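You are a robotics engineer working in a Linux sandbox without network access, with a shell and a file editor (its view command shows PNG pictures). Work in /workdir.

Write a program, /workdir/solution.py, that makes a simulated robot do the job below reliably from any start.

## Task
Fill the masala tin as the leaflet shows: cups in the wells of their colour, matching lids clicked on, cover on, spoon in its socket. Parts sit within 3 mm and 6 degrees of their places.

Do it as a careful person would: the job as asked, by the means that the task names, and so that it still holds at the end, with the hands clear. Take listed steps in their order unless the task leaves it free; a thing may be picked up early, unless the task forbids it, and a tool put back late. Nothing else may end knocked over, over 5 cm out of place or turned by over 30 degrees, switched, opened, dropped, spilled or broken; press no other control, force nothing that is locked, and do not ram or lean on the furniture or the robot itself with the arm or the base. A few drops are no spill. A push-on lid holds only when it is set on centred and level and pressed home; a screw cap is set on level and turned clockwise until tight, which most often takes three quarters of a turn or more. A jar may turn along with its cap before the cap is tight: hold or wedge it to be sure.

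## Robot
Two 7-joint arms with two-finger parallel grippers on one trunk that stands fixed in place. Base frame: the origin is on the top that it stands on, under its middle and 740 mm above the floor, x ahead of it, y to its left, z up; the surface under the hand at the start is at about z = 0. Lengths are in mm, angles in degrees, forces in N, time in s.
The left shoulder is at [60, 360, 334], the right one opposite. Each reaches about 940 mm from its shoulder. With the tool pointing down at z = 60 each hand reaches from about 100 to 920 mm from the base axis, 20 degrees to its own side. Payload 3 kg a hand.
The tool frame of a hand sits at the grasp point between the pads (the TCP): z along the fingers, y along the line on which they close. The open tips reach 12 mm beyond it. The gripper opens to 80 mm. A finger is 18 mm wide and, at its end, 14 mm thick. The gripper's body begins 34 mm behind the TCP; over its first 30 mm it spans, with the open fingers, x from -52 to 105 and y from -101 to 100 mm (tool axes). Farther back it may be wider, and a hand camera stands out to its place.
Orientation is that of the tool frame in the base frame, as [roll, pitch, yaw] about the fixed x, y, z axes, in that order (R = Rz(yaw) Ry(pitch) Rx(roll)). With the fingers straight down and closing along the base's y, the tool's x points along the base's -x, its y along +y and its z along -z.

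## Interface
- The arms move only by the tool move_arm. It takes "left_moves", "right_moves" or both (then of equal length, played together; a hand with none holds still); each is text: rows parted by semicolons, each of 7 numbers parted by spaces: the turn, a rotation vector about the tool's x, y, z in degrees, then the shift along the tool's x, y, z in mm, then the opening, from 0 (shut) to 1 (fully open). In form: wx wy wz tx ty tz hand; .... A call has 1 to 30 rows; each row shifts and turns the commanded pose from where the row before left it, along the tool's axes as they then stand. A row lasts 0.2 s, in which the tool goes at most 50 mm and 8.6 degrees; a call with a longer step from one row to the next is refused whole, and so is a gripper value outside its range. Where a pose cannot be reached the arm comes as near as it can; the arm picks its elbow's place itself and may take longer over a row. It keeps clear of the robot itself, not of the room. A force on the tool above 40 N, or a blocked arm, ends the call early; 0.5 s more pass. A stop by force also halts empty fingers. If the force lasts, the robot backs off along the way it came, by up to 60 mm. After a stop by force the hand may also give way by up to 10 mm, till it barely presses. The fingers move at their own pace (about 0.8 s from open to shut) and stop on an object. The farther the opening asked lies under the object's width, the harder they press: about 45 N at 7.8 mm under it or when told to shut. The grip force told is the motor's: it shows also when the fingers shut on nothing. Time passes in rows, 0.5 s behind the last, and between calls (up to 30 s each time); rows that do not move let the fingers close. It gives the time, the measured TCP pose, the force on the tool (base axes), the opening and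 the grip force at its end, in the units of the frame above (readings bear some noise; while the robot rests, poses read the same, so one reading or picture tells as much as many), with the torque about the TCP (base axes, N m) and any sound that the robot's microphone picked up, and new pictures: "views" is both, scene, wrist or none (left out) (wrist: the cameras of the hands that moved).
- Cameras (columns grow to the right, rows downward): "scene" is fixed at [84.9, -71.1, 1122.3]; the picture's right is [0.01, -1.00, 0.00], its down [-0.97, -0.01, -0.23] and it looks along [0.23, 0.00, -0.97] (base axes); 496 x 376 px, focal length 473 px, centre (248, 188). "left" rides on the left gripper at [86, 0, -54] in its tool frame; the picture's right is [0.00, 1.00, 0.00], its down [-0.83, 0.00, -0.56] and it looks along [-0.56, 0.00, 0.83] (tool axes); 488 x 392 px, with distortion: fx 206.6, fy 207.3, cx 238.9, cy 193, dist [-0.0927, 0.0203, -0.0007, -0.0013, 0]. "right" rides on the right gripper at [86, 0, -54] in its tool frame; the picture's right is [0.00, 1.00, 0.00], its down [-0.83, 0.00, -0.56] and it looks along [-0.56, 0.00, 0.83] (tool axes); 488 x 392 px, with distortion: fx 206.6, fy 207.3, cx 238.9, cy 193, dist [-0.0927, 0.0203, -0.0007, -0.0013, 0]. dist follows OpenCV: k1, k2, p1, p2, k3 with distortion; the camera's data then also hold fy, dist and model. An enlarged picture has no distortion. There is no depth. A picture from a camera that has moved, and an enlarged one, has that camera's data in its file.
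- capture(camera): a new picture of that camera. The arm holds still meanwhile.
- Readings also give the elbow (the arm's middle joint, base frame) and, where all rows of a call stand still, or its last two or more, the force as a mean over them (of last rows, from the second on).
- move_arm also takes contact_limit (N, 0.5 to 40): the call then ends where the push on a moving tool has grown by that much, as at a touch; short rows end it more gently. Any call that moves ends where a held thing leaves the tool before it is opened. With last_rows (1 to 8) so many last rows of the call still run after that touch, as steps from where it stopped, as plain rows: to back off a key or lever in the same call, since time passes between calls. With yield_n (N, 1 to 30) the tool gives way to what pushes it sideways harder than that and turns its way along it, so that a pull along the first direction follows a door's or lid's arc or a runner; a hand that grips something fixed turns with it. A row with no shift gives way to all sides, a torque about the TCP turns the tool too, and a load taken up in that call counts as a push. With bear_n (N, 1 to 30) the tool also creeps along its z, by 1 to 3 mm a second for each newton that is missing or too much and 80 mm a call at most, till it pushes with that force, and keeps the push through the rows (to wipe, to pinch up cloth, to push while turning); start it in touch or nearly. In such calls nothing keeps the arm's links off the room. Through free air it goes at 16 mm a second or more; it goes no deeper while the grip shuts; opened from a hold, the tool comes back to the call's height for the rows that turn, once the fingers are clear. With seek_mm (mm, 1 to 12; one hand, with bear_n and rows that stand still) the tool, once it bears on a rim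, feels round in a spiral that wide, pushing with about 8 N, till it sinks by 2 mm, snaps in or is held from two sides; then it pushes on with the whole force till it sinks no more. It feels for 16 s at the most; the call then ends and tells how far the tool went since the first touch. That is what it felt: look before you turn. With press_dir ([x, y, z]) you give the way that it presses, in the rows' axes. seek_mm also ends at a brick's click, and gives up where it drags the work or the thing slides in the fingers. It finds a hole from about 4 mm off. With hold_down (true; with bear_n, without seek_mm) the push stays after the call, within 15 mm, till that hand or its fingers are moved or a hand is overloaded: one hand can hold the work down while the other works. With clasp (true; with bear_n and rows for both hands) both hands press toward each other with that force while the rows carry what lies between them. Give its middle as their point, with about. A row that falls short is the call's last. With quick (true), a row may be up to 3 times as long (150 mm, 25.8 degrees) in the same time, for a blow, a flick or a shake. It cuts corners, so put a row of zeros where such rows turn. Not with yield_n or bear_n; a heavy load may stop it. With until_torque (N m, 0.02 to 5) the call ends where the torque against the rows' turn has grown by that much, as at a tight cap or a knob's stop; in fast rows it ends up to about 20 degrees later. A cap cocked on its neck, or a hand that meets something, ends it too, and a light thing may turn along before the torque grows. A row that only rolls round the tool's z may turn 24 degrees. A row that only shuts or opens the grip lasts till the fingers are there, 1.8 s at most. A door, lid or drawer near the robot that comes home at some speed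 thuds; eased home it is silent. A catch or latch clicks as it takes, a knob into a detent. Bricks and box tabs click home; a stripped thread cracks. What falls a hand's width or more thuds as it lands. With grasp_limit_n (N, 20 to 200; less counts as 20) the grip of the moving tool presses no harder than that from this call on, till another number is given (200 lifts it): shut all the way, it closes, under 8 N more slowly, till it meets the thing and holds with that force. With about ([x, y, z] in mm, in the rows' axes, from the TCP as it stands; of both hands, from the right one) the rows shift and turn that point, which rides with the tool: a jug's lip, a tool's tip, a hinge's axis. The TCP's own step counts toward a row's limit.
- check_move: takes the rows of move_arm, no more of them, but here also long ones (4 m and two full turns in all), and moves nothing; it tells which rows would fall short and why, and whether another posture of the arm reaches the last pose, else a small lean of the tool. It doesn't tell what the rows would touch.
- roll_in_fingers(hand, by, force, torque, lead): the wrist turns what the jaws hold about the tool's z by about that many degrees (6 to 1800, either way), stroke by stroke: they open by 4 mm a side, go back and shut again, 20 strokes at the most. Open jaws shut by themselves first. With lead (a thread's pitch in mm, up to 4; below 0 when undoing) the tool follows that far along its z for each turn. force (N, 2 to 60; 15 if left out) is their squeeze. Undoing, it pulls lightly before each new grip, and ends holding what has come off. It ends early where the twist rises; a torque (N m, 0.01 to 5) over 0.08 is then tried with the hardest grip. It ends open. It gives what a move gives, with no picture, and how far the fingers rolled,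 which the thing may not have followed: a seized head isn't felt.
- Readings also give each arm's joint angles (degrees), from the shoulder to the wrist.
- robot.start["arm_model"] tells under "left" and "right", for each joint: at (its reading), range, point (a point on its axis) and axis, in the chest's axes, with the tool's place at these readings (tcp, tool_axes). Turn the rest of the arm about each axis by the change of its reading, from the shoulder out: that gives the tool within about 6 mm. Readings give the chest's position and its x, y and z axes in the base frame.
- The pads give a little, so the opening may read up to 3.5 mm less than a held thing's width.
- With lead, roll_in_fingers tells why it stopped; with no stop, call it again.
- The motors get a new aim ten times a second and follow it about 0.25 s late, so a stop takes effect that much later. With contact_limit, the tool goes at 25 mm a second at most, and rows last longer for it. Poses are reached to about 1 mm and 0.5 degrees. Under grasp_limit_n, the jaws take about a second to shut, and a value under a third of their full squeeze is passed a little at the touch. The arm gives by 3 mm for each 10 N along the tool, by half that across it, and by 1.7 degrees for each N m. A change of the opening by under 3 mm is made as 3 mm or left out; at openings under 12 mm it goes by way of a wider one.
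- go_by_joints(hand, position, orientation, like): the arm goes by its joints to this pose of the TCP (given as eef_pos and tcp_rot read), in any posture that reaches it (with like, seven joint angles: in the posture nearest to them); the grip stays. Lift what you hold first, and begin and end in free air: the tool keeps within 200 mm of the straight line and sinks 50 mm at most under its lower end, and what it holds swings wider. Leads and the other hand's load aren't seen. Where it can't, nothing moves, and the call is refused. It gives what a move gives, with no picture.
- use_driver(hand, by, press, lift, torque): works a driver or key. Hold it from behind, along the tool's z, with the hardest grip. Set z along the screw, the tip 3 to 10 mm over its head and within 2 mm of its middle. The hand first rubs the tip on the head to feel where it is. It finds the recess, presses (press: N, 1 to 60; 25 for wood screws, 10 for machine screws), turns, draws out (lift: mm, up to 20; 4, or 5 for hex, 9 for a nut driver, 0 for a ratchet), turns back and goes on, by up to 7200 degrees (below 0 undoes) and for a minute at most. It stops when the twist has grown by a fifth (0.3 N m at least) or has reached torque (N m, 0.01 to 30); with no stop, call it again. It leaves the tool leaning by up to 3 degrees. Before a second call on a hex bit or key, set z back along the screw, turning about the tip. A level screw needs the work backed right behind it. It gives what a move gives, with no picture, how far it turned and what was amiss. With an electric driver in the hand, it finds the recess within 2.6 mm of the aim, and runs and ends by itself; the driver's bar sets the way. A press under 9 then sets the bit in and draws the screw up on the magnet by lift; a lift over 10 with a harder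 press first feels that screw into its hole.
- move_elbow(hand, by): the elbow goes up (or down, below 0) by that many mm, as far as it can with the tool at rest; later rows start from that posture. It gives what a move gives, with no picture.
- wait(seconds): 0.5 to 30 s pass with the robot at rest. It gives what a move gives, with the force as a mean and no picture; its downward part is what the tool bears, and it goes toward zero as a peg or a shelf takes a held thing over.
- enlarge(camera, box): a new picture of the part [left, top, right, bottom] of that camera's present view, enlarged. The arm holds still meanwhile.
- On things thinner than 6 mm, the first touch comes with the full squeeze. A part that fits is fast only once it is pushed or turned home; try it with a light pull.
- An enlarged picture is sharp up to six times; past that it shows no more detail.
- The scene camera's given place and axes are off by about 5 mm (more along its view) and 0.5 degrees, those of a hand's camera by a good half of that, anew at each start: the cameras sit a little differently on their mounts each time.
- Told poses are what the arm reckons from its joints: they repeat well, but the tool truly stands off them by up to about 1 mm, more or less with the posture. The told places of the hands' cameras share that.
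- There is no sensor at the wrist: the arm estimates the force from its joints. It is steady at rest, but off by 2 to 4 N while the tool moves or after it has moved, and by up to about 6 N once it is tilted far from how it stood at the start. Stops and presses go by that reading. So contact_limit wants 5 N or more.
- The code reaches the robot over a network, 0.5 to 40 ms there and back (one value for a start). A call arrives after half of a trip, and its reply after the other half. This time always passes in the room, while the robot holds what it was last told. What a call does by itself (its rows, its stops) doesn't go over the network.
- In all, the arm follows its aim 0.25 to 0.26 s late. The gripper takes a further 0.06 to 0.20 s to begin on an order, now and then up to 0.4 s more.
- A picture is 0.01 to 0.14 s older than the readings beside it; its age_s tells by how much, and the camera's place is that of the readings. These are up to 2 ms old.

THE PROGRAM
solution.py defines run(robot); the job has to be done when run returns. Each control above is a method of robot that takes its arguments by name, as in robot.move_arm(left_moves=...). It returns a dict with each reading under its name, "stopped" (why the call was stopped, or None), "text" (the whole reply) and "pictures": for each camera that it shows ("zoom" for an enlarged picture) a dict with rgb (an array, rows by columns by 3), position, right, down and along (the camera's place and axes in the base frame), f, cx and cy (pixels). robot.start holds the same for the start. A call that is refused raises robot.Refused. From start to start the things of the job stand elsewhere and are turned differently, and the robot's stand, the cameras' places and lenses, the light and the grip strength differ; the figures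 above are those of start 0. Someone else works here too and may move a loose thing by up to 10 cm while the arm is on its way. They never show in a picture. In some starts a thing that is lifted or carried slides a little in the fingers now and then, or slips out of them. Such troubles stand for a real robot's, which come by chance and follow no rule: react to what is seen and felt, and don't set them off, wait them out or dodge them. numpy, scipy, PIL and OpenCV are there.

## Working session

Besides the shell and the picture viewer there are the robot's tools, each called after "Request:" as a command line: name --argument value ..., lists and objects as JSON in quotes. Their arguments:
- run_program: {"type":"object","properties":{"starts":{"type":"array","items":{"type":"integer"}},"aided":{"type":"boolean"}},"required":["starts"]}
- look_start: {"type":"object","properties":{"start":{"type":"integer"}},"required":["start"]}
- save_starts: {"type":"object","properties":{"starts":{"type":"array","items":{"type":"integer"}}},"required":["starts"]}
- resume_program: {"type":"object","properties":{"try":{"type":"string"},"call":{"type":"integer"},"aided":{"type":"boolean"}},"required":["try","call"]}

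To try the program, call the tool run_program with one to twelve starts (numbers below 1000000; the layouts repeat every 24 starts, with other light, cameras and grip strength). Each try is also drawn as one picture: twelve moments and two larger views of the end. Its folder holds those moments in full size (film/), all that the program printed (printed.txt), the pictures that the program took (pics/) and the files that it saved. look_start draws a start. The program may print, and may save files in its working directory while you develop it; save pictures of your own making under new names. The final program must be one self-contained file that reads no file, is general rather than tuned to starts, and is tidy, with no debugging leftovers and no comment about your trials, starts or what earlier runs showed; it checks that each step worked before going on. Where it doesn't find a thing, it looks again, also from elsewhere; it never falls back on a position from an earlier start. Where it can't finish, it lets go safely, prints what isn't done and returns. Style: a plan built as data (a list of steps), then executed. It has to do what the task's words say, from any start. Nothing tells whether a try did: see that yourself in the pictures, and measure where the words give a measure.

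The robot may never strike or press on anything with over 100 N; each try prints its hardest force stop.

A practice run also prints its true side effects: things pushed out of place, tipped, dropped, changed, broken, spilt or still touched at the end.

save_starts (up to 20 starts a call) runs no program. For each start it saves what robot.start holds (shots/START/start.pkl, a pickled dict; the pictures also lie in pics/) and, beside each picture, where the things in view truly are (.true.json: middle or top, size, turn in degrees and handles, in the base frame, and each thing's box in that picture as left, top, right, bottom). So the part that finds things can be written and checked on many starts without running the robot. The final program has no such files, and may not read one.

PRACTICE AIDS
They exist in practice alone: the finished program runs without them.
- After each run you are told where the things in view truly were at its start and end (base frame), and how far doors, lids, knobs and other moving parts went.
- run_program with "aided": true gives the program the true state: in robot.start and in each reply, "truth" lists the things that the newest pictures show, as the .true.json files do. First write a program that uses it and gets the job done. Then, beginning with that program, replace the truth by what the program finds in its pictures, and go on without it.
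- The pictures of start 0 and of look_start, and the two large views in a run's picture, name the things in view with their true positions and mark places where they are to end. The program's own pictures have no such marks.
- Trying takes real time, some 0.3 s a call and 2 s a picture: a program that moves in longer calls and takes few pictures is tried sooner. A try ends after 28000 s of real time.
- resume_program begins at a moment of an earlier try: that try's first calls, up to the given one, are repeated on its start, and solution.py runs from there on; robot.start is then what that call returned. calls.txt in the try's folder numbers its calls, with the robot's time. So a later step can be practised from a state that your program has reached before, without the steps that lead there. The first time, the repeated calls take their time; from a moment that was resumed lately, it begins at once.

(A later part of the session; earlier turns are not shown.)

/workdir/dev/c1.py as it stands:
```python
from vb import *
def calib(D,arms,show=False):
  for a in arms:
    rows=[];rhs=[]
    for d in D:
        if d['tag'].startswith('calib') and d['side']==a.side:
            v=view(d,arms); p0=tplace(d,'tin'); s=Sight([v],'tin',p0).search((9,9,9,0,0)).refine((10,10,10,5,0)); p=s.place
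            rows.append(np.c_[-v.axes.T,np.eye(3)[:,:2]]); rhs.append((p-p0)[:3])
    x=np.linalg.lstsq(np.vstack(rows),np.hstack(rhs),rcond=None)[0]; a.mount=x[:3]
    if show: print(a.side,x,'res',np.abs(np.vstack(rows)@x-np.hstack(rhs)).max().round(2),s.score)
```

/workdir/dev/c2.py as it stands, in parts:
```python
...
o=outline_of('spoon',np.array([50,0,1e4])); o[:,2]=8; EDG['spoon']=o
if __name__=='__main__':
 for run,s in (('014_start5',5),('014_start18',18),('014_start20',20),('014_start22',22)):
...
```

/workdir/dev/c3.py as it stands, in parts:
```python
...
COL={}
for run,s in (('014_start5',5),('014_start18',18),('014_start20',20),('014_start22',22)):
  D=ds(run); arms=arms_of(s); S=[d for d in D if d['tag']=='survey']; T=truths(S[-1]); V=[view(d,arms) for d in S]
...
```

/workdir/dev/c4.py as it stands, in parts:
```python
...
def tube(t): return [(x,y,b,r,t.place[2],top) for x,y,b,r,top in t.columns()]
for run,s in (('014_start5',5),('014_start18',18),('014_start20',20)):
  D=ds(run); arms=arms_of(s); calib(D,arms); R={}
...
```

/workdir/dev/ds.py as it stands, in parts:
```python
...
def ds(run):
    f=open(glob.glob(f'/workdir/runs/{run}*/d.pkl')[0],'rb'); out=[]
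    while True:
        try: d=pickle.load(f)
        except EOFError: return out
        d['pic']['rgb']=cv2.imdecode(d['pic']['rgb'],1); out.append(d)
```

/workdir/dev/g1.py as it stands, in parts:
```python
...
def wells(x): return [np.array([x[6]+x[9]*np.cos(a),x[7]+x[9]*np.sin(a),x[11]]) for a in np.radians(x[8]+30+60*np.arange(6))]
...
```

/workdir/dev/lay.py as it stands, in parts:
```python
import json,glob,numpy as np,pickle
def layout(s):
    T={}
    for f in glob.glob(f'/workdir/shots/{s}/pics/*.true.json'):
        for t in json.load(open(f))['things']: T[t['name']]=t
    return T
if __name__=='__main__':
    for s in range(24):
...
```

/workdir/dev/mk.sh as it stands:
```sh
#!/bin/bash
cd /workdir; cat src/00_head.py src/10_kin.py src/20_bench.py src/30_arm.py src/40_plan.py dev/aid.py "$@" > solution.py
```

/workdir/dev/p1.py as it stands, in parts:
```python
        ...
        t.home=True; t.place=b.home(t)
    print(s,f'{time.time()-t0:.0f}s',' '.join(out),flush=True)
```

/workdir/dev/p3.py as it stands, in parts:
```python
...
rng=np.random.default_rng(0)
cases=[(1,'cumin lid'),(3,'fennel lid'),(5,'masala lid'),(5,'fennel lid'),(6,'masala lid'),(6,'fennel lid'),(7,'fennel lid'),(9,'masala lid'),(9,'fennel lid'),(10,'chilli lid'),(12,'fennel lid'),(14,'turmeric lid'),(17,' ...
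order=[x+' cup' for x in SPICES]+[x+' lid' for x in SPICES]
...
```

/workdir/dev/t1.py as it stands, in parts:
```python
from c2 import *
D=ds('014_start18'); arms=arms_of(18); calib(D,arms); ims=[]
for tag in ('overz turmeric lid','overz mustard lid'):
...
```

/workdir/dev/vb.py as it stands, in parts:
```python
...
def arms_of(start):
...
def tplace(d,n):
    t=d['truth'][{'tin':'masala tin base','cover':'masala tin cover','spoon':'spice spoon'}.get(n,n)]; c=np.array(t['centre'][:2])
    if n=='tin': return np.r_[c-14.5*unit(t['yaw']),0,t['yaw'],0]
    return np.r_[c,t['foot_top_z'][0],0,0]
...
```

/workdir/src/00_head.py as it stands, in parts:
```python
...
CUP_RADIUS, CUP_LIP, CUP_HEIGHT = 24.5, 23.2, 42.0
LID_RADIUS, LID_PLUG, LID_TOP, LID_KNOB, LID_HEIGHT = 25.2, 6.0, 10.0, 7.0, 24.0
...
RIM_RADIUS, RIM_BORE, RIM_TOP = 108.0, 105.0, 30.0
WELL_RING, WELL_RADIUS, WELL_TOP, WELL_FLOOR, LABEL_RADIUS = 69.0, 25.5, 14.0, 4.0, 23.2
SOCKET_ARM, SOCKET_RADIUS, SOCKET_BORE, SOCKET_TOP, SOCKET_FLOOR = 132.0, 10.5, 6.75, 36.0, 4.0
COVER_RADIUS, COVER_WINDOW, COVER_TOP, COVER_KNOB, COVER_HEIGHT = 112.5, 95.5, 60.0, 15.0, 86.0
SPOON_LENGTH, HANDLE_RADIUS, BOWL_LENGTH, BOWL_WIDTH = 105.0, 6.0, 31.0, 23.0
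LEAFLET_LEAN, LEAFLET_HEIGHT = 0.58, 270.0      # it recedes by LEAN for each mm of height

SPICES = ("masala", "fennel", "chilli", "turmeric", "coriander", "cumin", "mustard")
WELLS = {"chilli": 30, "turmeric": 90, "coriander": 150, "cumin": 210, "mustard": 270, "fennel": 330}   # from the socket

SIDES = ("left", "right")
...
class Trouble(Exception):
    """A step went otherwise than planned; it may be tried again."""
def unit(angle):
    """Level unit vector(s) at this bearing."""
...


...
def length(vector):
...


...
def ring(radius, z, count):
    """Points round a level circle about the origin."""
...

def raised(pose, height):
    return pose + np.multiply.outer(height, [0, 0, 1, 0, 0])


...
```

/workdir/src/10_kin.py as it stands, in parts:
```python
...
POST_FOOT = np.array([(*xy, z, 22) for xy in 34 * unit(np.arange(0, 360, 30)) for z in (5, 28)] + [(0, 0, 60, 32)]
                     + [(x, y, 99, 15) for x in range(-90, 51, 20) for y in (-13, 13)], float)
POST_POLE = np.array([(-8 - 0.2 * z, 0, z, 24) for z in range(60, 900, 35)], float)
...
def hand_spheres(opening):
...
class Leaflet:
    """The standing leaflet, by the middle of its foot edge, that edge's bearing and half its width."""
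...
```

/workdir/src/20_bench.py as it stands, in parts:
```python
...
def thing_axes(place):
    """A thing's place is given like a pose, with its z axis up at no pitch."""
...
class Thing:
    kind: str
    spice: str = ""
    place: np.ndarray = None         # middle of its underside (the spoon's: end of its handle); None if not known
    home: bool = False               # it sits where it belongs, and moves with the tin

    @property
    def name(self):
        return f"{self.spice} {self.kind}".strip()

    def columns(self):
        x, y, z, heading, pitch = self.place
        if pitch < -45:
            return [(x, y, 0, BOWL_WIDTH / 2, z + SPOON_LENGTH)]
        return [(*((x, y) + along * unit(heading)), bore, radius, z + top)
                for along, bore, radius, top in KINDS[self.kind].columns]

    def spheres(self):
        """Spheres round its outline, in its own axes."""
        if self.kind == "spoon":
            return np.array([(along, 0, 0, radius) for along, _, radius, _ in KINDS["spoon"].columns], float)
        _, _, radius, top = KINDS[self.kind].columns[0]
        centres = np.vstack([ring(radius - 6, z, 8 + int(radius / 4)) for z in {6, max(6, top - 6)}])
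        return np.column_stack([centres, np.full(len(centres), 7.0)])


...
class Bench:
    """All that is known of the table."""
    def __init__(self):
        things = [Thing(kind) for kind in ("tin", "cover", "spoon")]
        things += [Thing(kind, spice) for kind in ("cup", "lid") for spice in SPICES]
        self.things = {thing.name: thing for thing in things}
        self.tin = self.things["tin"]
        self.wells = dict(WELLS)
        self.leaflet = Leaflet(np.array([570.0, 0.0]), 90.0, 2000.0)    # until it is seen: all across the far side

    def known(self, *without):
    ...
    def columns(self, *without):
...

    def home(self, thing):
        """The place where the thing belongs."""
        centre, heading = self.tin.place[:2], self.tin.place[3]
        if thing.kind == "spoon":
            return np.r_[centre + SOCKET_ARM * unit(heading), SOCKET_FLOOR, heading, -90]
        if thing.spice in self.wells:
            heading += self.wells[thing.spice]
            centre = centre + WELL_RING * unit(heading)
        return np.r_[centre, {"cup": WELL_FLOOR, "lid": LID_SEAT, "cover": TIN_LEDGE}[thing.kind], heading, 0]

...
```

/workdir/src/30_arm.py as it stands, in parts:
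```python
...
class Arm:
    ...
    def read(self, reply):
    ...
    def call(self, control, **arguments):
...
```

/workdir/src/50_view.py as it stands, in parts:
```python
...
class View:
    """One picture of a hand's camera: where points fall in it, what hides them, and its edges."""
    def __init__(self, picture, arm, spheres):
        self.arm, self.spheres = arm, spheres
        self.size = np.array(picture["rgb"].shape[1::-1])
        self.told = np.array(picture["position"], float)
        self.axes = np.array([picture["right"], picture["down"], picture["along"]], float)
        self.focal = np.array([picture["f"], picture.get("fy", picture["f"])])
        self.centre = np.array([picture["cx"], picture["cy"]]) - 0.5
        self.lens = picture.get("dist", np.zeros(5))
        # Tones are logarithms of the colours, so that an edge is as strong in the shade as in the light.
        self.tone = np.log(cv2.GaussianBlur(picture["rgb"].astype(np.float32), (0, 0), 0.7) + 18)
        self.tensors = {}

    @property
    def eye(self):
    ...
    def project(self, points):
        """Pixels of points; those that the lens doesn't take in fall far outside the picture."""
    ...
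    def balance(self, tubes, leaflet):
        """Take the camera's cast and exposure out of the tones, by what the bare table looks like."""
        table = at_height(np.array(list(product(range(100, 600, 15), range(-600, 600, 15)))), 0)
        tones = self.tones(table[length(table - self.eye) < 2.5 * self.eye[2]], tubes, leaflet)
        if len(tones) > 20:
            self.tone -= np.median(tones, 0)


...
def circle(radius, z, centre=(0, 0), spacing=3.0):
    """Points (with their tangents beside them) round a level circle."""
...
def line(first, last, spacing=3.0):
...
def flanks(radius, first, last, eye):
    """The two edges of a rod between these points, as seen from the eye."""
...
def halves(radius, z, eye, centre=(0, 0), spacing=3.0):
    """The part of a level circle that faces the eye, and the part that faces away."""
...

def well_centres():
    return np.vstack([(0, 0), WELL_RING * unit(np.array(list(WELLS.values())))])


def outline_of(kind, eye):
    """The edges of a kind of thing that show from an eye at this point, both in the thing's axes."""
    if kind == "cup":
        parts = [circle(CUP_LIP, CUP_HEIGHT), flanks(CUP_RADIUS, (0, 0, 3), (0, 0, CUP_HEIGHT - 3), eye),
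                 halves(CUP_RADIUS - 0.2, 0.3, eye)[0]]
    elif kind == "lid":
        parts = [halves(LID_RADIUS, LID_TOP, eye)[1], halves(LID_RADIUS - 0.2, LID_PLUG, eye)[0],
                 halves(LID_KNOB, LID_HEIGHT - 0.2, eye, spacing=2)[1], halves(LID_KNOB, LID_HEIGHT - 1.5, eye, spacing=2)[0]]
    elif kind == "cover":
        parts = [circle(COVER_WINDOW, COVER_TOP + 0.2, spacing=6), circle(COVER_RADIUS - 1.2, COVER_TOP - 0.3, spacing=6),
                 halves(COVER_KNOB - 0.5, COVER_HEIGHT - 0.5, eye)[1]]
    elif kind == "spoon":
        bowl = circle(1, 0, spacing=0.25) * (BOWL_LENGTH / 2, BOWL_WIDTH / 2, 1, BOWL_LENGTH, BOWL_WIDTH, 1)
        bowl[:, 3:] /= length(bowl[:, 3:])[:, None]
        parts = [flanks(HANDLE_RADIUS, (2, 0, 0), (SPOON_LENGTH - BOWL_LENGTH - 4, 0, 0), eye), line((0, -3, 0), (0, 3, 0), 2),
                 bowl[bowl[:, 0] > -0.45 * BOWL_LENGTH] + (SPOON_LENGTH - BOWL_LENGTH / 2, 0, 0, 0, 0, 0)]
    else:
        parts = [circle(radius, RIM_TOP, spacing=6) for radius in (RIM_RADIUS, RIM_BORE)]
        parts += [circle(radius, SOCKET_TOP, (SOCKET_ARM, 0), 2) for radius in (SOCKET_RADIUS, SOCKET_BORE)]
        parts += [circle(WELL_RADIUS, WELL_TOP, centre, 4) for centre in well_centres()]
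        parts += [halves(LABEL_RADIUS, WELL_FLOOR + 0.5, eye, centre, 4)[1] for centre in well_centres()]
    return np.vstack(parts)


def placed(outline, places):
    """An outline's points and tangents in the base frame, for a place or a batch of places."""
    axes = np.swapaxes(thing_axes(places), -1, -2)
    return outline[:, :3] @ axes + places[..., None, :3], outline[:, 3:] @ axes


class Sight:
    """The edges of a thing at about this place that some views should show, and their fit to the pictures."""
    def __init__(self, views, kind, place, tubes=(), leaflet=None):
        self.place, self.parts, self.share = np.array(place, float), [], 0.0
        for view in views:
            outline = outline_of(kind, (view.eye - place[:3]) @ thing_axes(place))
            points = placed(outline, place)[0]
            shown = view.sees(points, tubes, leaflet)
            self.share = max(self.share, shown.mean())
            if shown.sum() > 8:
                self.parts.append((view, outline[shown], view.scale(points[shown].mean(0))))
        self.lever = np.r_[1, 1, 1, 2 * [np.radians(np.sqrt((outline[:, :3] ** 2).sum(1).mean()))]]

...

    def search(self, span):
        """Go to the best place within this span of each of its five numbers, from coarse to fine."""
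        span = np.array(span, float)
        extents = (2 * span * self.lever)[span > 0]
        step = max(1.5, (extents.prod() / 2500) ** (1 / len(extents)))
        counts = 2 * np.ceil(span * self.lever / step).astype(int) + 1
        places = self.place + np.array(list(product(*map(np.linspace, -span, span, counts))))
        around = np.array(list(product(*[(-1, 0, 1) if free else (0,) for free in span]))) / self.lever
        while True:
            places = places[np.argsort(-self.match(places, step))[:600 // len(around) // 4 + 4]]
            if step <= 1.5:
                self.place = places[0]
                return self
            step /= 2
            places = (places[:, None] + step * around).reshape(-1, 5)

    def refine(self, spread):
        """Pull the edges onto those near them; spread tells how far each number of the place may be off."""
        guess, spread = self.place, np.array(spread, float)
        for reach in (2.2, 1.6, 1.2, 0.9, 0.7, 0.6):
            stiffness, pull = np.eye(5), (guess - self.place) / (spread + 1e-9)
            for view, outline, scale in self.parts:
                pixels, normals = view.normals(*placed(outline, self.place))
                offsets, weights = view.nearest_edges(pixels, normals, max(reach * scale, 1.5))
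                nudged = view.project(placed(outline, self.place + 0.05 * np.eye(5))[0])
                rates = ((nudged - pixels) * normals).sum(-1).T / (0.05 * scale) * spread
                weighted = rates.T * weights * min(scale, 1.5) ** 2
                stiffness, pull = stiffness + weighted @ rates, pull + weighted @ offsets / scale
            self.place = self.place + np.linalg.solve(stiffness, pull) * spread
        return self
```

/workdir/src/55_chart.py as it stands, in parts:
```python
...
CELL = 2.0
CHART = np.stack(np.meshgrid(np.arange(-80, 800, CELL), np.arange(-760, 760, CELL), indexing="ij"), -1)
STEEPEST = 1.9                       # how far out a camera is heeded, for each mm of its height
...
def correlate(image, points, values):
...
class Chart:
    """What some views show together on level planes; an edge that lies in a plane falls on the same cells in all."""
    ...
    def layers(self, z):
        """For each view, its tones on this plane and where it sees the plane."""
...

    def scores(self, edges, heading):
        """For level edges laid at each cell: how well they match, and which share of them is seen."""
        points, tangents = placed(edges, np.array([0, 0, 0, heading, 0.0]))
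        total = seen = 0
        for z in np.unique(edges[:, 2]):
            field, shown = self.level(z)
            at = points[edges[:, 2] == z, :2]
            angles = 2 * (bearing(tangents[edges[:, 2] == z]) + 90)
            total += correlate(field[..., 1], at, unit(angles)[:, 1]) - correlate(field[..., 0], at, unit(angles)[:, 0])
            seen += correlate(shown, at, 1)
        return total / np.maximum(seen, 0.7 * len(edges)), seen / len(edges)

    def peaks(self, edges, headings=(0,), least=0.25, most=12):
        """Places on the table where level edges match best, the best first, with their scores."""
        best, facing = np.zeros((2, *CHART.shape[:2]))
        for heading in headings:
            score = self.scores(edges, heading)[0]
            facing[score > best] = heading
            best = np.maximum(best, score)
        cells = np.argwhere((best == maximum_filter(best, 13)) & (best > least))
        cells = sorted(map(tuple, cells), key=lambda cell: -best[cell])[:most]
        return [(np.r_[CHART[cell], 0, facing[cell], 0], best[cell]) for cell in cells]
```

View /workdir/v/a.png

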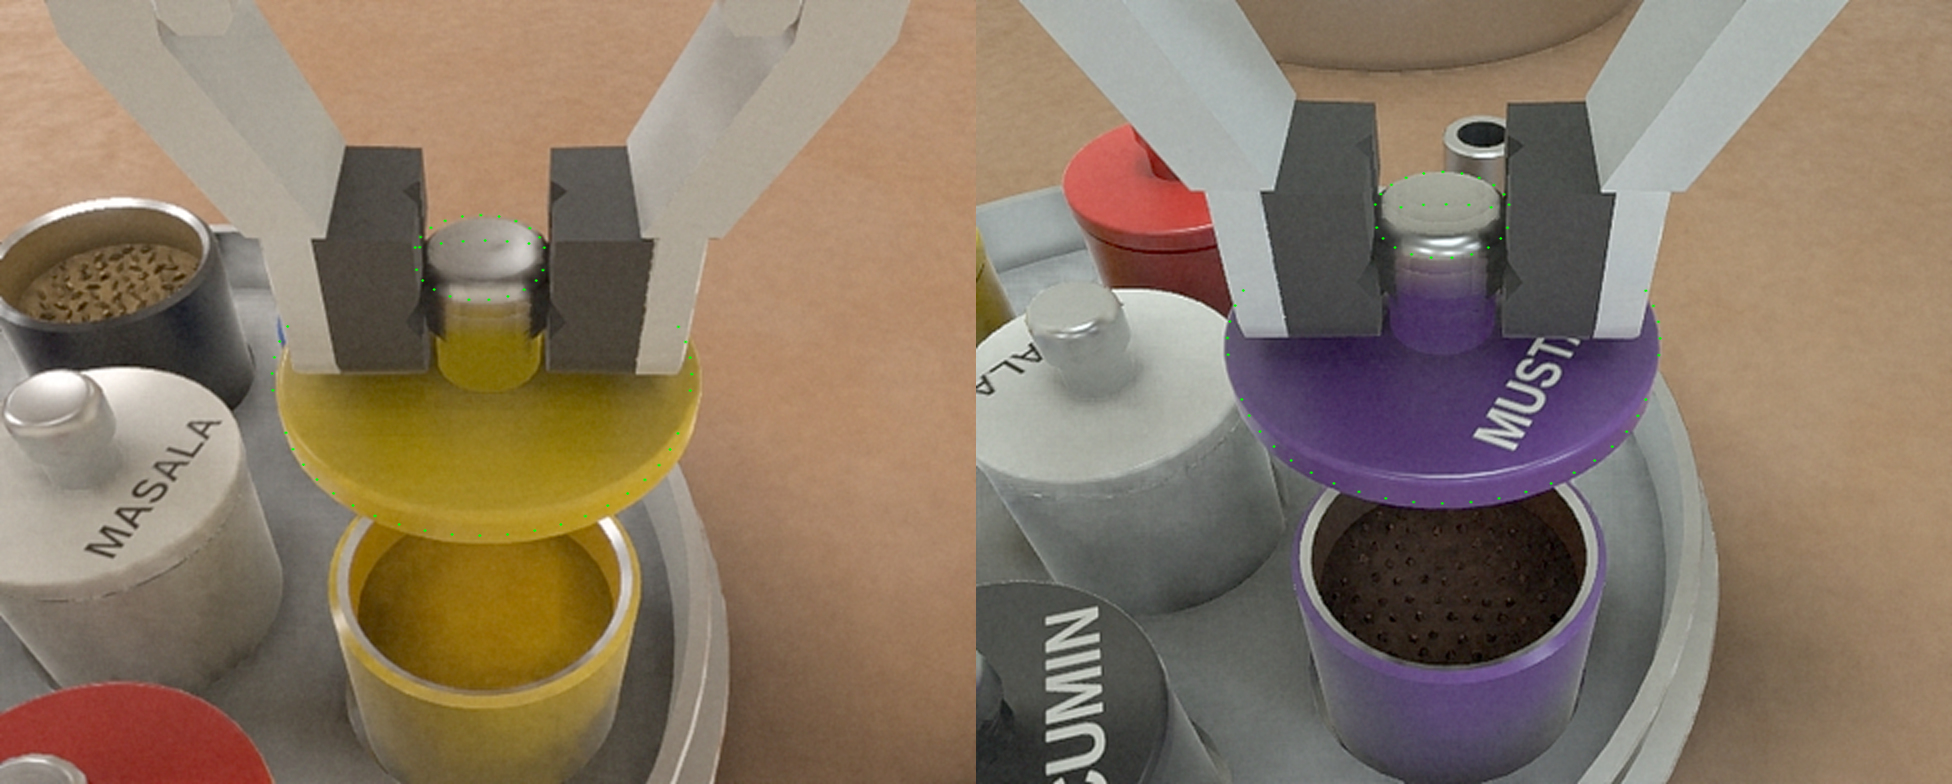

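```bash
cd /workdir && python3 - <<'E'
s=open('src/00_head.py').read()
s=s.replace('''SPICES = ("masala", "fennel", "chilli", "turmeric", "coriander", "cumin", "mustard")
WELLS = {"chilli": 30, "turmeric": 90, "coriander": 150, "cumin": 210, "mustard": 270, "fennel": 330}   # from the socket
''','''LEAFLET_WIDTH = 420.0

# Tones (see View) of each spice's paint seen from above, of that paint on a cup's wall, and of the spice itself.
PAINTS = {
    "masala": ((0.42, 0.66, 0.86), (0.09, 0.27, 0.44), (0.10, -0.24, -0.69)),          # white
    "fennel": ((-0.45, 0.23, 0.02), (-0.85, -0.30, -0.62), (-0.11, 0.14, -0.09)),      # green
    "chilli": ((0.30, -0.45, -0.30), (-0.21, -0.90, -0.92), (0.05, -0.69, -0.74)),     # red
    "turmeric": ((0.52, 0.63, -0.17), (0.04, 0.06, -0.88), (0.40, 0.36, -0.90)),       # yellow
    "coriander": ((-0.45, 0.05, 0.75), (-0.94, -0.54, 0.07), (-0.04, 0.02, -0.16)),    # blue
    "cumin": ((-0.66, -0.45, -0.25), (-0.97, -0.92, -0.82), (-0.41, -0.35, -0.45)),    # black
    "mustard": ((-0.13, -0.18, 0.59), (-0.56, -0.71, -0.01), (-0.79, -0.78, -0.65)),   # purple
}
WOOD = (0.25, 0.15, 0.0)
''').replace("it recedes by LEAN for each mm of height\n\nLEAFLET_WIDTH","it recedes by LEAN for each mm of height\nLEAFLET_WIDTH")
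s=s.replace('''def raised(''','''WELLS = np.vstack([(0, 0), WELL_RING * unit(np.arange(30, 360, 60))])      # in the tin's axes, with its socket along x


def raised(''')
open('src/00_head.py','w').write(s)

s=open('src/20_bench.py').read()
s=s.replace("for spice in SPICES]","for spice in PAINTS]").replace("self.wells = dict(WELLS)","self.wells = {}              # the middle of each spice's well, in the tin's axes")
s=s.replace('''        if thing.spice in self.wells:
            heading += self.wells[thing.spice]
            centre = centre + WELL_RING * unit(heading)
''','''        if thing.spice:
            centre = centre + thing_axes(self.tin.place)[:2, :2] @ self.wells[thing.spice]
''')
s=s.replace('''    def home(self, thing):''','''    def tubes(self, *without):
        return [tube for thing in self.known(*without) for tube in thing.tubes()]

    def home(self, thing):''')
s=s.replace('''    def spheres(self):''','''    def tubes(self):
        """Its columns as far as they hide other things (x, y, bore, radius, bottom, top); the cover's top is glass."""
        return [(x, y, COVER_WINDOW if radius == COVER_RADIUS else bore, radius, self.place[2], top)
                for x, y, bore, radius, top in self.columns()]

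    def spheres(self):''')
s=s.replace('''    home: bool = False               # it sits where it belongs, and moves with the tin
''','''    home: bool = False               # it sits where it belongs, and moves with the tin
    lost: bool = True                # it has to be looked for before its place can be trusted
''')
open('src/20_bench.py','w').write(s)

s=open('src/50_view.py').read()
i=s.index('def well_centres'); j=s.index('def outline_of'); s=s[:i]+s[j:]
s=s.replace("well_centres()","WELLS")
s=s.replace('''[circle(CUP_LIP, CUP_HEIGHT), flanks(CUP_RADIUS, (0, 0, 3), (0, 0, CUP_HEIGHT - 3), eye),
                 halves(CUP_RADIUS - 0.2, 0.3, eye)[0]]''','''[circle(CUP_LIP, CUP_HEIGHT), circle(CUP_LIP - 1.5, CUP_HEIGHT - 1.3, spacing=5),
                 flanks(CUP_RADIUS, (0, 0, 3), (0, 0, CUP_HEIGHT - 3), eye), halves(CUP_RADIUS - 0.2, 0.3, eye)[0]]''')
s=s.replace("[halves(LID_RADIUS, LID_TOP, eye)[1], halves","[circle(LID_RADIUS, LID_TOP), halves")
s=s.replace('''    else:
        parts = [circle(radius, RIM_TOP, spacing=6) for radius in (RIM_RADIUS, RIM_BORE)]
        parts += [circle(radius, SOCKET_TOP, (SOCKET_ARM, 0), 2) for radius in (SOCKET_RADIUS, SOCKET_BORE)]
''','''    elif kind == "socket":
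        parts = [circle(radius, SOCKET_TOP, (SOCKET_ARM, 0), 2) for radius in (SOCKET_RADIUS, SOCKET_BORE)]
    else:
        parts = [outline_of("socket", eye)] + [circle(radius, RIM_TOP, spacing=6) for radius in (RIM_RADIUS, RIM_BORE)]
''')
s=s.replace("min(scale, 1.5) ** 2","min(scale, 2.5) ** 2 / 2")
s=s.replace('''def placed(outline''','''def patches_of(thing, eye):
    """Patches (points in the thing's axes) whose colour tells the thing, each with the tone that it should have."""
    if thing.kind == "lid":
        return [(np.vstack([ring(radius, LID_TOP, 16) for radius in (15, 20)]), PAINTS[thing.spice][0])]
    if thing.kind == "cup":
        wall = np.vstack([ring(CUP_RADIUS, z, 24) for z in (14, 22, 30, 36)])
        facing = (wall[:, :2] * (eye - wall)[:, :2]).sum(1) > 0.2 * CUP_RADIUS * length(eye - wall)
        return list(zip((wall[facing], np.vstack([ring(radius, CUP_HEIGHT, 10) for radius in (5, 11)])), PAINTS[thing.spice][1:]))
    if thing.kind == "spoon":
        return [(line((5, y, z), (65, y, z))[:, :3], tone) for y, z, tone in ((0, 4, WOOD), (-20, -6, 0), (20, -6, 0))]
    return []


def tone_gap(seen, expected):
    """How unlike two tones are; light and shade count for little."""
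    gap = np.asarray(seen) - expected
    return length(gap - 0.7 * gap.mean(-1, keepdims=True))


def placed(outline''')
s=s.replace('''        self.place, self.parts, self.share = np.array(place, float), [], 0.0
''','''        self.place, self.parts, self.share = np.array(place, float), [], 0.0
        self.hiding = tubes, leaflet
''')
s=s.replace('''    def search(self, span):''','''    def misfit(self, thing):
        """How far the colours here are from the thing's."""
        axes, gaps = thing_axes(self.place), []
        for patch in zip(*[patches_of(thing, (view.eye - self.place[:3]) @ axes) for view, _, _ in self.parts]):
            tones = np.vstack([view.tones(self.place[:3] + points @ axes.T, *self.hiding)
                               for (view, _, _), (points, _) in zip(self.parts, patch)])
            if len(tones) > 4:
                gaps.append(tone_gap(np.median(tones, 0), patch[0][1]))
        return np.mean(gaps or [0])

    def search(self, span):''')
open('src/50_view.py','w').write(s)

s=open('src/55_chart.py').read()
s=s.replace("np.arange(-80, 800, CELL), np.arange(-760, 760, CELL)","np.arange(-60, 740, CELL), np.arange(-700, 700, CELL)")
s=s.replace('''    def scores(self, edges, heading):
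        """For level edges laid at each cell: how well they match, and which share of them is seen."""''','''    def bareness(self):
        """1 where some view shows the bare table's colour, -1 where none does, 0 where none looks."""
        bare = np.full(CHART.shape[:2], -1, np.float32)
        for tones, seen in self.layers(0):
            tinge = length(tones - tones.mean(-1, keepdims=True))
            bare = np.where(seen, np.maximum(bare, np.exp(-(tinge / 0.15) ** 2)), bare)
        return np.where(bare < 0, 0, 2 * bare - 1).astype(np.float32)

    def scores(self, edges, heading):
        """How well level edges match when they are laid at each cell."""''')
s=s.replace("0.7 * len(edges)), seen / len(edges)","0.7 * len(edges))")
i=s.index('    def peaks(')
s=s[:i]+'''
def peaks(scores, headings, least, most):
    """The places at which scores(heading) is highest, the best first."""
    best, facing = np.zeros((2, *CHART.shape[:2]))
    for heading in headings:
        score = scores(heading)
        facing[score > best] = heading
        best = np.maximum(best, score)
    cells = map(tuple, np.argwhere((best == maximum_filter(best, 13)) & (best > least)))
    return [np.r_[CHART[cell], 0, facing[cell], 0] for cell in sorted(cells, key=lambda cell: -best[cell])[:most]]


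'''
open('src/55_chart.py','w').write(s)
E
cat > src/60_eyes.py <<'E'
# ------------------------------------------------------------- finding things

# Level edges by which each kind of thing is first picked out on a chart.
MARKS = {
    "tin": np.vstack([circle((RIM_RADIUS + RIM_BORE) / 2, RIM_TOP, spacing=1), circle(WELL_RADIUS, WELL_TOP, spacing=0.5)]),
    "cover": np.vstack([circle(radius, COVER_TOP, spacing=1) for radius in (COVER_WINDOW, COVER_RADIUS - 1)]),
    "cup": circle(CUP_LIP, CUP_HEIGHT, spacing=1),
    "lid": np.vstack([circle(LID_RADIUS, LID_TOP - 2, spacing=1), circle(LID_KNOB, LID_HEIGHT, spacing=1)]),
    "spoon": outline_of("spoon", np.array([50, 0, 1e5])) * (1, 1, 0, 1, 1, 0) + (0, 0, HANDLE_RADIUS, 0, 0, 0),
}
SURE, DOUBTFUL, WRONG_COLOUR = 0.45, 0.35, 0.45      # for a Sight's score and misfit


class Eyes:
    """Takes pictures with the hands' cameras, and keeps the bench up to date from them."""

    def __init__(self, arms, bench):
        self.arms, self.bench = arms, bench

    def look(self, arm, box=None):
        reply = arm.call("capture", camera=arm.side) if box is None else arm.call("enlarge", camera=arm.side, box=box)
        picture = reply["pictures"][arm.side if box is None else "zoom"]
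        hand = hand_spheres(arm.width)
        hand[:, :3] = hand[:, :3] @ arm.axes.T + arm.measured[:3]
        spheres = [POST_FOOT, POST_POLE, hand]
        for each in self.arms:
            links, grip = each.chain.spheres(each.joints[None], each.width)
            spheres += [links[0]] if each is arm else [links[0], grip[0]]
        spheres = np.vstack(spheres)
        view = View(picture, arm, spheres[length(spheres[:, :3] - picture["position"]) > spheres[:, 3] + 15])
        if arm.held:
            arm.held.place = arm.hold.place(arm.measured)
        if box is None:
            view.balance(self.bench.tubes(), None)
        return view

    def look_closely(self, arm, point, zoom=2.2):
        """A picture, and an enlarged one about this point."""
        wide = self.look(arm)
        half = wide.size / (2 * zoom)
        middle = np.clip(wide.project(point), half, wide.size - half)
        close = self.look(arm, [int(edge) for edge in np.r_[middle - half, middle + half]])
        close.tone -= wide.cast
        return [wide, close]

    def sight(self, views, thing, place=None, kind=None):
        return Sight(views, kind or thing.kind, thing.place if place is None else place, self.bench.tubes(thing), self.bench.leaflet)

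    def find_leaflet(self, views):
        """It hides a strip of the table as wide as itself."""
        bare, half = Chart(views).bareness(), LEAFLET_WIDTH / 2
        points = np.array(list(product(np.arange(-half - 29, half + 30, CELL), np.arange(-59, 30, CELL))))
        hidden = (np.abs(points[:, 0]) < half) & (points[:, 1] < 0)
        weights = np.where(hidden, -0.5 / hidden.sum(), 0.5 / (~hidden).sum())
        found = peaks(lambda heading: correlate(bare, points @ [unit(heading), unit(heading + 90)], weights),
                      np.arange(60, 120, 1.5), 0.5, 1)
        if not found:
            raise Trouble("the leaflet wasn't seen")
        self.bench.leaflet = Leaflet(found[0][:2], found[0][3], half + 8)

    def candidates(self, views, thing, most, z=0):
        """Sights of what may be a thing of this kind standing at this height, away from the known things."""
        chart, marks = Chart(views, self.bench.tubes(thing), self.bench.leaflet), MARKS[thing.kind] + (0, 0, z, 0, 0, 0)
        spoon = thing.kind == "spoon"
        for place in peaks(lambda heading: chart.scores(marks, heading), range(0, 360, 8) if spoon else (0,), 0.25, most):
            sight = self.sight(views, thing, raised(place, z + HANDLE_RADIUS * spoon))
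            turn = {"spoon": 8, "tin": 30}.get(thing.kind, 0)
            if sight.search((7, 7, 0, turn, 0)).refine((5, 5, 0, turn, 0)).score > DOUBTFUL and self.is_free(thing, sight.place):
                yield sight

    def is_free(self, thing, place):
        """No thing that is known takes up this place."""
        x, y, _, radius, _ = np.array(Thing(thing.kind, place=place).columns()).T
        return not any(np.any(np.hypot(x - there[0], y - there[1]) < radius + there[3] - 12)
                       for other in self.bench.known(thing) if not other.lost
                       for there in other.columns() if there[4] > place[2] + 8)

    def find(self, views):
        """Give each lost thing that these views show its place; tells whether none is lost any more."""
        for kind in ("cover", "tin", "cup", "lid", "spoon"):
            lost = [thing for thing in self.bench.things.values() if thing.lost and thing.kind == kind]
            if not lost:
                continue
            were = [thing.place for thing in lost]
            for thing in lost:
                thing.place = None
            sights = [sight for sight in self.candidates(views, lost[0], len(lost) + 9) if sight.score > SURE]
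            for thing, place in zip(lost, were):
                thing.place = place
            misfits = np.array([[sight.misfit(thing) for sight in sights] for thing in lost])
            for i, j in zip(*linear_sum_assignment(np.minimum(misfits, 0.6) - [sight.score for sight in sights])):
                if misfits[i, j] < WRONG_COLOUR:
                    lost[i].place, lost[i].lost = sights[j].place, False
        return not any(thing.lost for thing in self.bench.things.values())


E
python3 - <<'E'
s=open('/workdir/src/50_view.py').read()
s=s.replace('''        if len(tones) > 20:
            self.tone -= np.median(tones, 0)
''','''        self.cast = np.median(tones if len(tones) > 20 else self.tone.reshape(-1, 3), 0)
        self.tone -= self.cast
''').replace('''        self.tensors = {}
''','''        self.cast, self.tensors = np.zeros(3), {}
''')
open('/workdir/src/50_view.py','w').write(s)
E
cd dev; cat > c5.py <<'E'
from vb import *
from c1 import calib
def truths(d):
    out={}
    for n in d['truth']:
        k={'masala tin base':'tin','masala tin cover':'cover','spice spoon':'spoon'}.get(n,n)
        if k!='leaflet': out[k]=tplace(d,k)
    return out
if __name__=='__main__':
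 for run,s in (('014_start5',5),('014_start18',18),('014_start20',20),('014_start22',22)):
  D=ds(run); arms=arms_of(s); S=[d for d in D if d['tag']=='survey']; T=truths(S[-1]); V=[view(d,arms) for d in S]
  b=Bench(); E=Eyes(arms,b); t0=time.time()
  for v in V: v.balance([],None)
  E.find_leaflet(V); lf=[d['truth']['leaflet'] for d in D if 'leaflet' in d['truth']]; print(b.leaflet,lf[:1],time.time()-t0)
  for cal in (0,1):
    if cal: calib(D,arms)
    for t in b.things.values(): t.lost=True; t.place=None
    t0=time.time(); ok=E.find(V); out=[]
    for n,t in b.things.items():
        if t.lost: out.append(f'{n}:LOST'); continue
        g=E.sight(V,t); q=t.place[:2]+(52*unit(t.place[3]) if n=='spoon' else 0)
        out.append(f'{n[:3]} {g.score*100:.0f}/{g.misfit(t)*100:.0f}/'+(f'{length(q-T[n][:2]):.0f}' if n in T else '?'))
    print(ok,f'{time.time()-t0:.0f}s',', '.join(out))
  t=b.things['spoon']
  if not t.lost: print(t.place,[np.median(np.vstack([v.tones(t.place[:3]+p@thing_axes(t.place).T) for v in V]),0).round(2).tolist() for p,_ in patches_of(t,0)])
E
python3 c5.py
```

```text
Leaflet(foot=array([624., 128.]), along=np.float64(91.5), half=218.0) [{'name': 'leaflet', 'centre': [711.0, 129.0, 133.0], 'size': [420.0, 193.0, 265.0], 'yaw': -89.0, 'tilt': 0, 'foot_top_z': [0.0, 265.0]}] 0.9652652740478516
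True 12s tin 56/0/4, cov 82/0/1, spo 53/21/387, mas 67/4/2, fen 56/6/3, chi 67/6/2, tur 72/6/2, cor 63/10/2, cum 54/3/3, mus 69/4/5, mas 88/5/481, fen 58/3/2, chi 54/4/4, tur 75/10/4, cor 65/9/3, cum 58/6/3, mus 71/3/4
True 11s tin 66/0/1, cov 92/0/1, spo 50/6/2, mas 71/4/3, fen 55/6/1, chi 70/6/1, tur 72/6/1, cor 69/10/4, cum 60/4/0, mus 67/4/3, mas 87/5/480, fen 71/5/1, chi 61/5/2, tur 80/11/3, cor 76/6/2, cum 64/4/1, mus 75/4/3
[512.5 118.1   6.  262.6   0. ] [[0.15000000596046448, 0.07000000029802322, -0.03999999910593033], [0.0, -0.029999999329447746, -0.05999999865889549], [-0.03999999910593033, -0.07000000029802322, -0.10999999940395355]]
Leaflet(foot=array([616., -78.]), along=np.float64(91.5), half=218.0) [] 0.7152018547058105
True 12s tin 64/0/2, cov 91/0/1, spo 52/7/3, mas 79/4/4, fen 64/6/1, chi 72/3/4, tur 72/4/4, cor 60/8/6, cum 62/3/6, mus 76/4/6, mas 78/4/1, fen 68/4/3, chi 69/10/3, tur 82/1/4, cor 78/12/?, cum 69/1/2, mus 76/4/6
True 11s tin 69/0/1, cov 90/0/1, spo 0/0/196, mas 81/2/4, fen 65/5/2, chi 73/3/3, tur 71/5/3, cor 59/8/2, cum 62/2/2, mus 79/3/2, mas 85/4/1, fen 71/4/1, chi 71/15/1, tur 91/1/1, cor 85/9/?, cum 68/2/0, mus 85/5/1
[612.3  25.6   6.   89.7   0. ] [[0.3799999952316284, 0.6000000238418579, 0.7900000214576721], [0.28999999165534973, 0.5199999809265137, 0.7200000286102295], [-0.019999999552965164, -0.03999999910593033, -0.05000000074505806]]
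Leaflet(foot=array([626., -84.]), along=np.float64(88.5), half=218.0) [] 0.8118491172790527
True 14s tin 68/0/1, cov 94/0/2, spo 53/5/5, mas 77/2/2, fen 64/3/2, chi 64/5/2, tur 70/2/5, cor 67/5/4, cum 60/2/3, mus 70/3/4, mas 84/5/679, fen 71/2/1, chi 63/9/0, tur 86/6/2, cor 86/6/?, cum 75/7/2, mus 82/3/1
True 11s tin 68/0/2, cov 94/0/1, spo 54/6/2, mas 77/2/1, fen 65/3/2, chi 65/5/4, tur 71/2/3, cor 67/6/1, cum 61/2/5, mus 70/2/4, mas 88/9/684, fen 69/2/2, chi 61/9/3, tur 87/6/1, cor 85/7/?, cum 75/7/2, mus 81/3/1
[574.9   4.3   6.  240.4   0. ] [[0.15000000596046448, 0.07999999821186066, -0.019999999552965164], [-0.009999999776482582, -0.029999999329447746, -0.05000000074505806], [-0.019999999552965164, -0.05999999865889549, -0.10000000149011612]]
Leaflet(foot=array([ 616., -200.]), along=np.float64(90.0), half=218.0) [] 0.6154074668884277
True 10s tin 68/0/4, cov 93/0/4, spo 47/6/11, mas 77/4/3, fen 63/1/5, chi 72/7/6, tur 61/3/3, cor 68/6/4, cum 62/2/5, mus 73/4/1, mas 86/6/3, fen 73/6/2, chi 74/7/3, tur 89/7/2, cor 78/15/3, cum 73/4/2, mus 74/1/4
True 10s tin 71/0/2, cov 94/0/3, spo 50/5/4, mas 80/4/2, fen 61/2/4, chi 69/6/4, tur 58/4/2, cor 70/6/3, cum 57/1/1, mus 75/4/1, mas 86/6/2, fen 78/6/2, chi 77/8/1, tur 92/9/1, cor 83/17/2, cum 74/3/1, mus 79/3/2
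[ 534.4 -121.4    6.   291.6    0. ] [[0.09, 0.01, -0.12], [0.0, -0.02, -0.06], [-0.05, -0.05, -0.08]]
```

```bash
cd /workdir/dev; cat > t1.py <<'E'
from c5 import *
from lay import layout
for run,s in (('014_start5',5),('014_start20',20)):
  D=ds(run); print(layout(s).get('masala lid'),[d['truth'].get('masala lid',{}).get('centre') for d in D[:14:2]], D[5]['truth']['cumin lid']['centre'])
  arms=arms_of(s); S=[d for d in D if d['tag']=='survey']; V=[view(d,arms) for d in S]; b=Bench(); E=Eyes(arms,b)
  for v in V: v.balance([],None)
  E.find_leaflet(V); E.find(V); print({n:t.place[:2] for n,t in b.things.items() if 'lid' in n})
E
python3 t1.py
```

```text
{'name': 'masala lid', 'centre': [115.0, -187.0, 12.0], 'size': [50.0, 50.0, 24.0], 'yaw': 59.0, 'tilt': 0, 'foot_top_z': [0.0, 24.0]} [[115.0, -187.0, 12.0], [115.0, -187.0, 12.0], [115.0, -187.0, 12.0], [115.0, -187.0, 12.0], [115.0, -187.0, 12.0], [115.0, -187.0, 12.0], [115.0, -187.0, 12.0]] [92.0, 11.0, 12.0]
{'masala lid': array([ 51.5, 290.3]), 'fennel lid': array([ 196. , -353.2]), 'chilli lid': array([ 68.4, 206.5]), 'turmeric lid': array([310.8, 434.7]), 'coriander lid': array([373.8, 302.3]), 'cumin lid': array([92.6, 13.6]), 'mustard lid': array([285.9, 541.6])}
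{'name': 'masala lid', 'centre': [433.0, -280.0, 12.0], 'size': [50.0, 50.0, 24.0], 'yaw': -97.0, 'tilt': 0, 'foot_top_z': [0.0, 24.0]} [[433.0, -280.0, 12.0], [433.0, -280.0, 12.0], [433.0, -280.0, 12.0], [433.0, -280.0, 12.0], [433.0, -280.0, 12.0], [433.0, -280.0, 12.0], [433.0, -280.0, 12.0]] [135.0, -162.0, 12.0]
{'masala lid': array([ 62.6, 289.3]), 'fennel lid': array([ 206.6, -297.9]), 'chilli lid': array([167. , -26.8]), 'turmeric lid': array([293.9, 208.7]), 'coriander lid': array([265. , 116.9]), 'cumin lid': array([ 137.1, -162.1]), 'mustard lid': array([183.9, 115.1])}
```

```bash
cd /workdir && python3 - <<'E'
s=open('src/00_head.py').read()
s=s.replace("WOOD = (0.25, 0.15, 0.0)","WOOD = (0.15, 0.08, -0.03)")
open('src/00_head.py','w').write(s)
s=open('src/60_eyes.py').read()
s=s.replace('''            if sight.search((7, 7, 0, turn, 0)).refine((5, 5, 0, turn, 0)).score > DOUBTFUL and self.is_free(thing, sight.place):
                yield sight
''','''            sight = self.sight(views, thing, sight.search((7, 7, 0, turn, 0)).place).refine((5, 5, 0, turn, 0))
            if sight.share > 0.55 and sight.score > (DOUBTFUL if spoon else SURE) and self.is_free(thing, sight.place):
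                yield sight
''').replace("[sight for sight in self.candidates(views, lost[0], len(lost) + 9) if sight.score > SURE]","list(self.candidates(views, lost[0], len(lost) + 9))").replace("0.45, 0.35, 0.45","0.45, 0.35, 0.36")
open('src/60_eyes.py','w').write(s)
s=open('src/50_view.py').read()
s=s.replace("return np.mean(gaps or [0])","return max(gaps, default=1.0 if thing.spice else 0.0)")
open('src/50_view.py','w').write(s)
E
cd dev; python3 c5.py | grep -v Leaf | cut -c1-330
cat > c6.py <<'E'
from c5 import *
# hover views: confirm target + neighbours
for run,s in (('014_start5',5),('014_start18',18),('014_start20',20)):
  D=ds(run); arms=arms_of(s); calib(D,arms); b=Bench(); E=Eyes(arms,b); V=[view(d,arms) for d in D[:6]]
  for v in V: v.balance([],None)
  E.find_leaflet(V); E.find(V); tg=[]; nb=[]
  for d in D:
    if d['tag'].startswith('hover '):
        T=truths(d)
        for n,p in T.items():
            if n!='spoon': b.things[n].place=p
        v=view(d,arms); v.balance(b.tubes(),None); t=b.things[d['tag'][6:]]
        for u in b.known():
            if u.name in d['home'] or u.kind=='tin' or length(u.place[:2]-t.place[:2])>170 or u.name not in d['seen']+['spoon']: continue
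            tn=8*(u.kind=='spoon'); g=E.sight([v],u)
            if g.share<.7: continue
            g.search((8,8,0,tn,0)).refine((5,5,0,tn,0)); ang=np.degrees(np.arctan2(length(v.eye[:2]-u.place[:2]),v.eye[2]))
            (tg if u is t else nb).append((u.name,g.score,g.misfit(u),length((g.place-u.place)[:2]),ang,g.share))
  for nm,L in (('target',tg),('neigh',nb)):
    A=np.array([x[1:] for x in L]); print(nm,len(L),'score min/med',A[:,0].min().round(2),np.median(A[:,0]).round(2),'misfit max',A[:,1].max().round(2),'err max/med',A[:,2].max().round(1),np.median(A[:,2]).round(1),'worst',[(x[0],*np.round(x[1:],2).tolist()) for x in L if x[1]<.45 or x[2]>.27 or x[3]>3.5])
E
python3 c6.py
```

```text
True 13s tin 56/0/4, cov 82/0/1, spo 54/31/388, mas 67/6/2, fen 56/7/3, chi 67/9/2, tur 72/6/2, cor 63/11/2, cum 54/5/3, mus 69/5/5, mas 70/7/1, fen 58/3/2, chi 54/4/4, tur 75/10/4, cor 65/9/3, cum 58/6/3, mus 71/3/4
True 12s tin 66/0/1, cov 92/0/1, spo 50/6/1, mas 71/7/3, fen 55/7/1, chi 70/9/1, tur 72/8/0, cor 69/11/4, cum 60/5/0, mus 68/5/3, mas 79/8/1, fen 71/5/1, chi 61/5/2, tur 80/11/3, cor 76/6/2, cum 64/4/1, mus 75/4/3
[512.5 118.1   6.  262.7   0. ] [[0.15000000596046448, 0.07000000029802322, -0.03999999910593033], [0.0, -0.029999999329447746, -0.05999999865889549], [-0.03999999910593033, -0.07000000029802322, -0.10999999940395355]]
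True 13s tin 64/0/2, cov 91/0/1, spo 52/7/3, mas 79/5/3, fen 64/7/1, chi 72/4/4, tur 72/4/4, cor 60/14/6, cum 62/3/6, mus 76/4/6, mas 78/4/1, fen 68/4/3, chi 69/10/3, tur 82/1/4, cor 78/11/?, cum 69/1/2, mus 76/4/6
True 13s tin 69/0/1, cov 90/0/1, spo 54/7/2, mas 82/3/4, fen 65/6/2, chi 73/4/3, tur 71/5/3, cor 59/15/2, cum 62/3/2, mus 79/4/2, mas 85/4/1, fen 71/4/1, chi 71/14/1, tur 91/1/1, cor 85/9/?, cum 68/3/0, mus 85/5/1
[561.2 -58.5   6.  239.1   0. ] [[0.14, 0.05, -0.12], [-0.029999999329447746, -0.07000000029802322, -0.10999999940395355], [-0.07, -0.09, -0.13]]
True 14s tin 68/0/1, cov 94/0/2, spo 53/7/5, mas 77/2/1, fen 64/4/2, chi 64/5/2, tur 70/3/5, cor 67/6/4, cum 60/2/3, mus 70/3/4, mas 82/1/1, fen 71/2/1, chi 63/9/0, tur 86/6/2, cor 86/6/?, cum 75/7/2, mus 82/3/1
True 13s tin 67/0/2, cov 94/0/1, spo 54/7/2, mas 77/2/1, fen 65/5/2, chi 65/5/4, tur 71/3/3, cor 67/6/1, cum 61/2/5, mus 70/3/4, mas 79/2/1, fen 69/2/2, chi 61/9/3, tur 87/6/1, cor 85/7/?, cum 75/7/2, mus 81/3/1
[575.1   4.3   6.  240.2   0. ] [[0.15000000596046448, 0.07999999821186066, -0.019999999552965164], [-0.009999999776482582, -0.029999999329447746, -0.05000000074505806], [-0.019999999552965164, -0.05999999865889549, -0.10000000149011612]]
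True 12s tin 68/0/4, cov 93/0/4, spo 47/6/11, mas 77/6/2, fen 63/2/5, chi 72/11/6, tur 61/3/3, cor 68/7/4, cum 62/2/5, mus 73/5/1, mas 86/6/3, fen 73/6/2, chi 74/7/3, tur 89/7/2, cor 78/15/3, cum 73/4/2, mus 74/1/4
True 13s tin 71/0/2, cov 94/0/3, spo 49/5/4, mas 80/5/2, fen 61/2/4, chi 69/11/4, tur 58/4/2, cor 70/7/3, cum 57/1/1, mus 75/6/1, mas 86/6/2, fen 78/6/2, chi 77/8/1, tur 92/9/1, cor 83/17/2, cum 74/3/1, mus 79/3/2
[ 534.4 -121.3    6.   291.6    0. ] [[0.09, 0.01, -0.12], [0.0, -0.02, -0.06], [-0.05, -0.05, -0.08]]
target 20 score min/med 0.61 0.81 misfit max 0.21 err max/med 3.7 1.1 worst [('cumin cup', 0.72, 0.21, 3.69, 28.38, 1.0)]
neigh 13 score min/med 0.57 0.78 misfit max 0.35 err max/med 4.8 1.6 worst [('cumin cup', 0.72, 0.09, 3.65, 42.51, 1.0), ('cumin cup', 0.64, 0.08, 4.79, 54.53, 0.78), ('turmeric lid', 0.78, 0.35, 0.99, 53.74, 1.0)]
target 16 score min/med 0.66 0.84 misfit max 0.29 err max/med 3.1 1.1 worst [('turmeric lid', 0.94, 0.29, 1.31, 28.71, 1.0)]
neigh 18 score min/med 0.59 0.83 misfit max 0.29 err max/med 8.6 1.6 worst [('fennel cup', 0.71, 0.08, 4.12, 48.47, 0.85), ('turmeric cup', 0.71, 0.29, 3.3, 54.91, 0.72), ('cumin cup', 0.73, 0.08, 3.88, 44.51, 1.0), ('spoon', 0.59, 0.14, 8.56, 58.1, 1.0)]
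target 14 score min/med 0.56 0.82 misfit max 0.28 err max/med 5.0 1.2 worst [('turmeric cup', 0.56, 0.17, 4.96, 28.48, 0.92), ('turmeric lid', 0.93, 0.28, 0.86, 28.84, 1.0)]
neigh 17 score min/med 0.54 0.81 misfit max 0.42 err max/med 5.2 1.0 worst [('turmeric cup', 0.64, 0.15, 4.15, 54.15, 0.76), ('chilli lid', 0.59, 0.34, 0.5, 55.53, 0.87), ('mustard lid', 0.73, 0.42, 5.15, 54.35, 0.7)]
```

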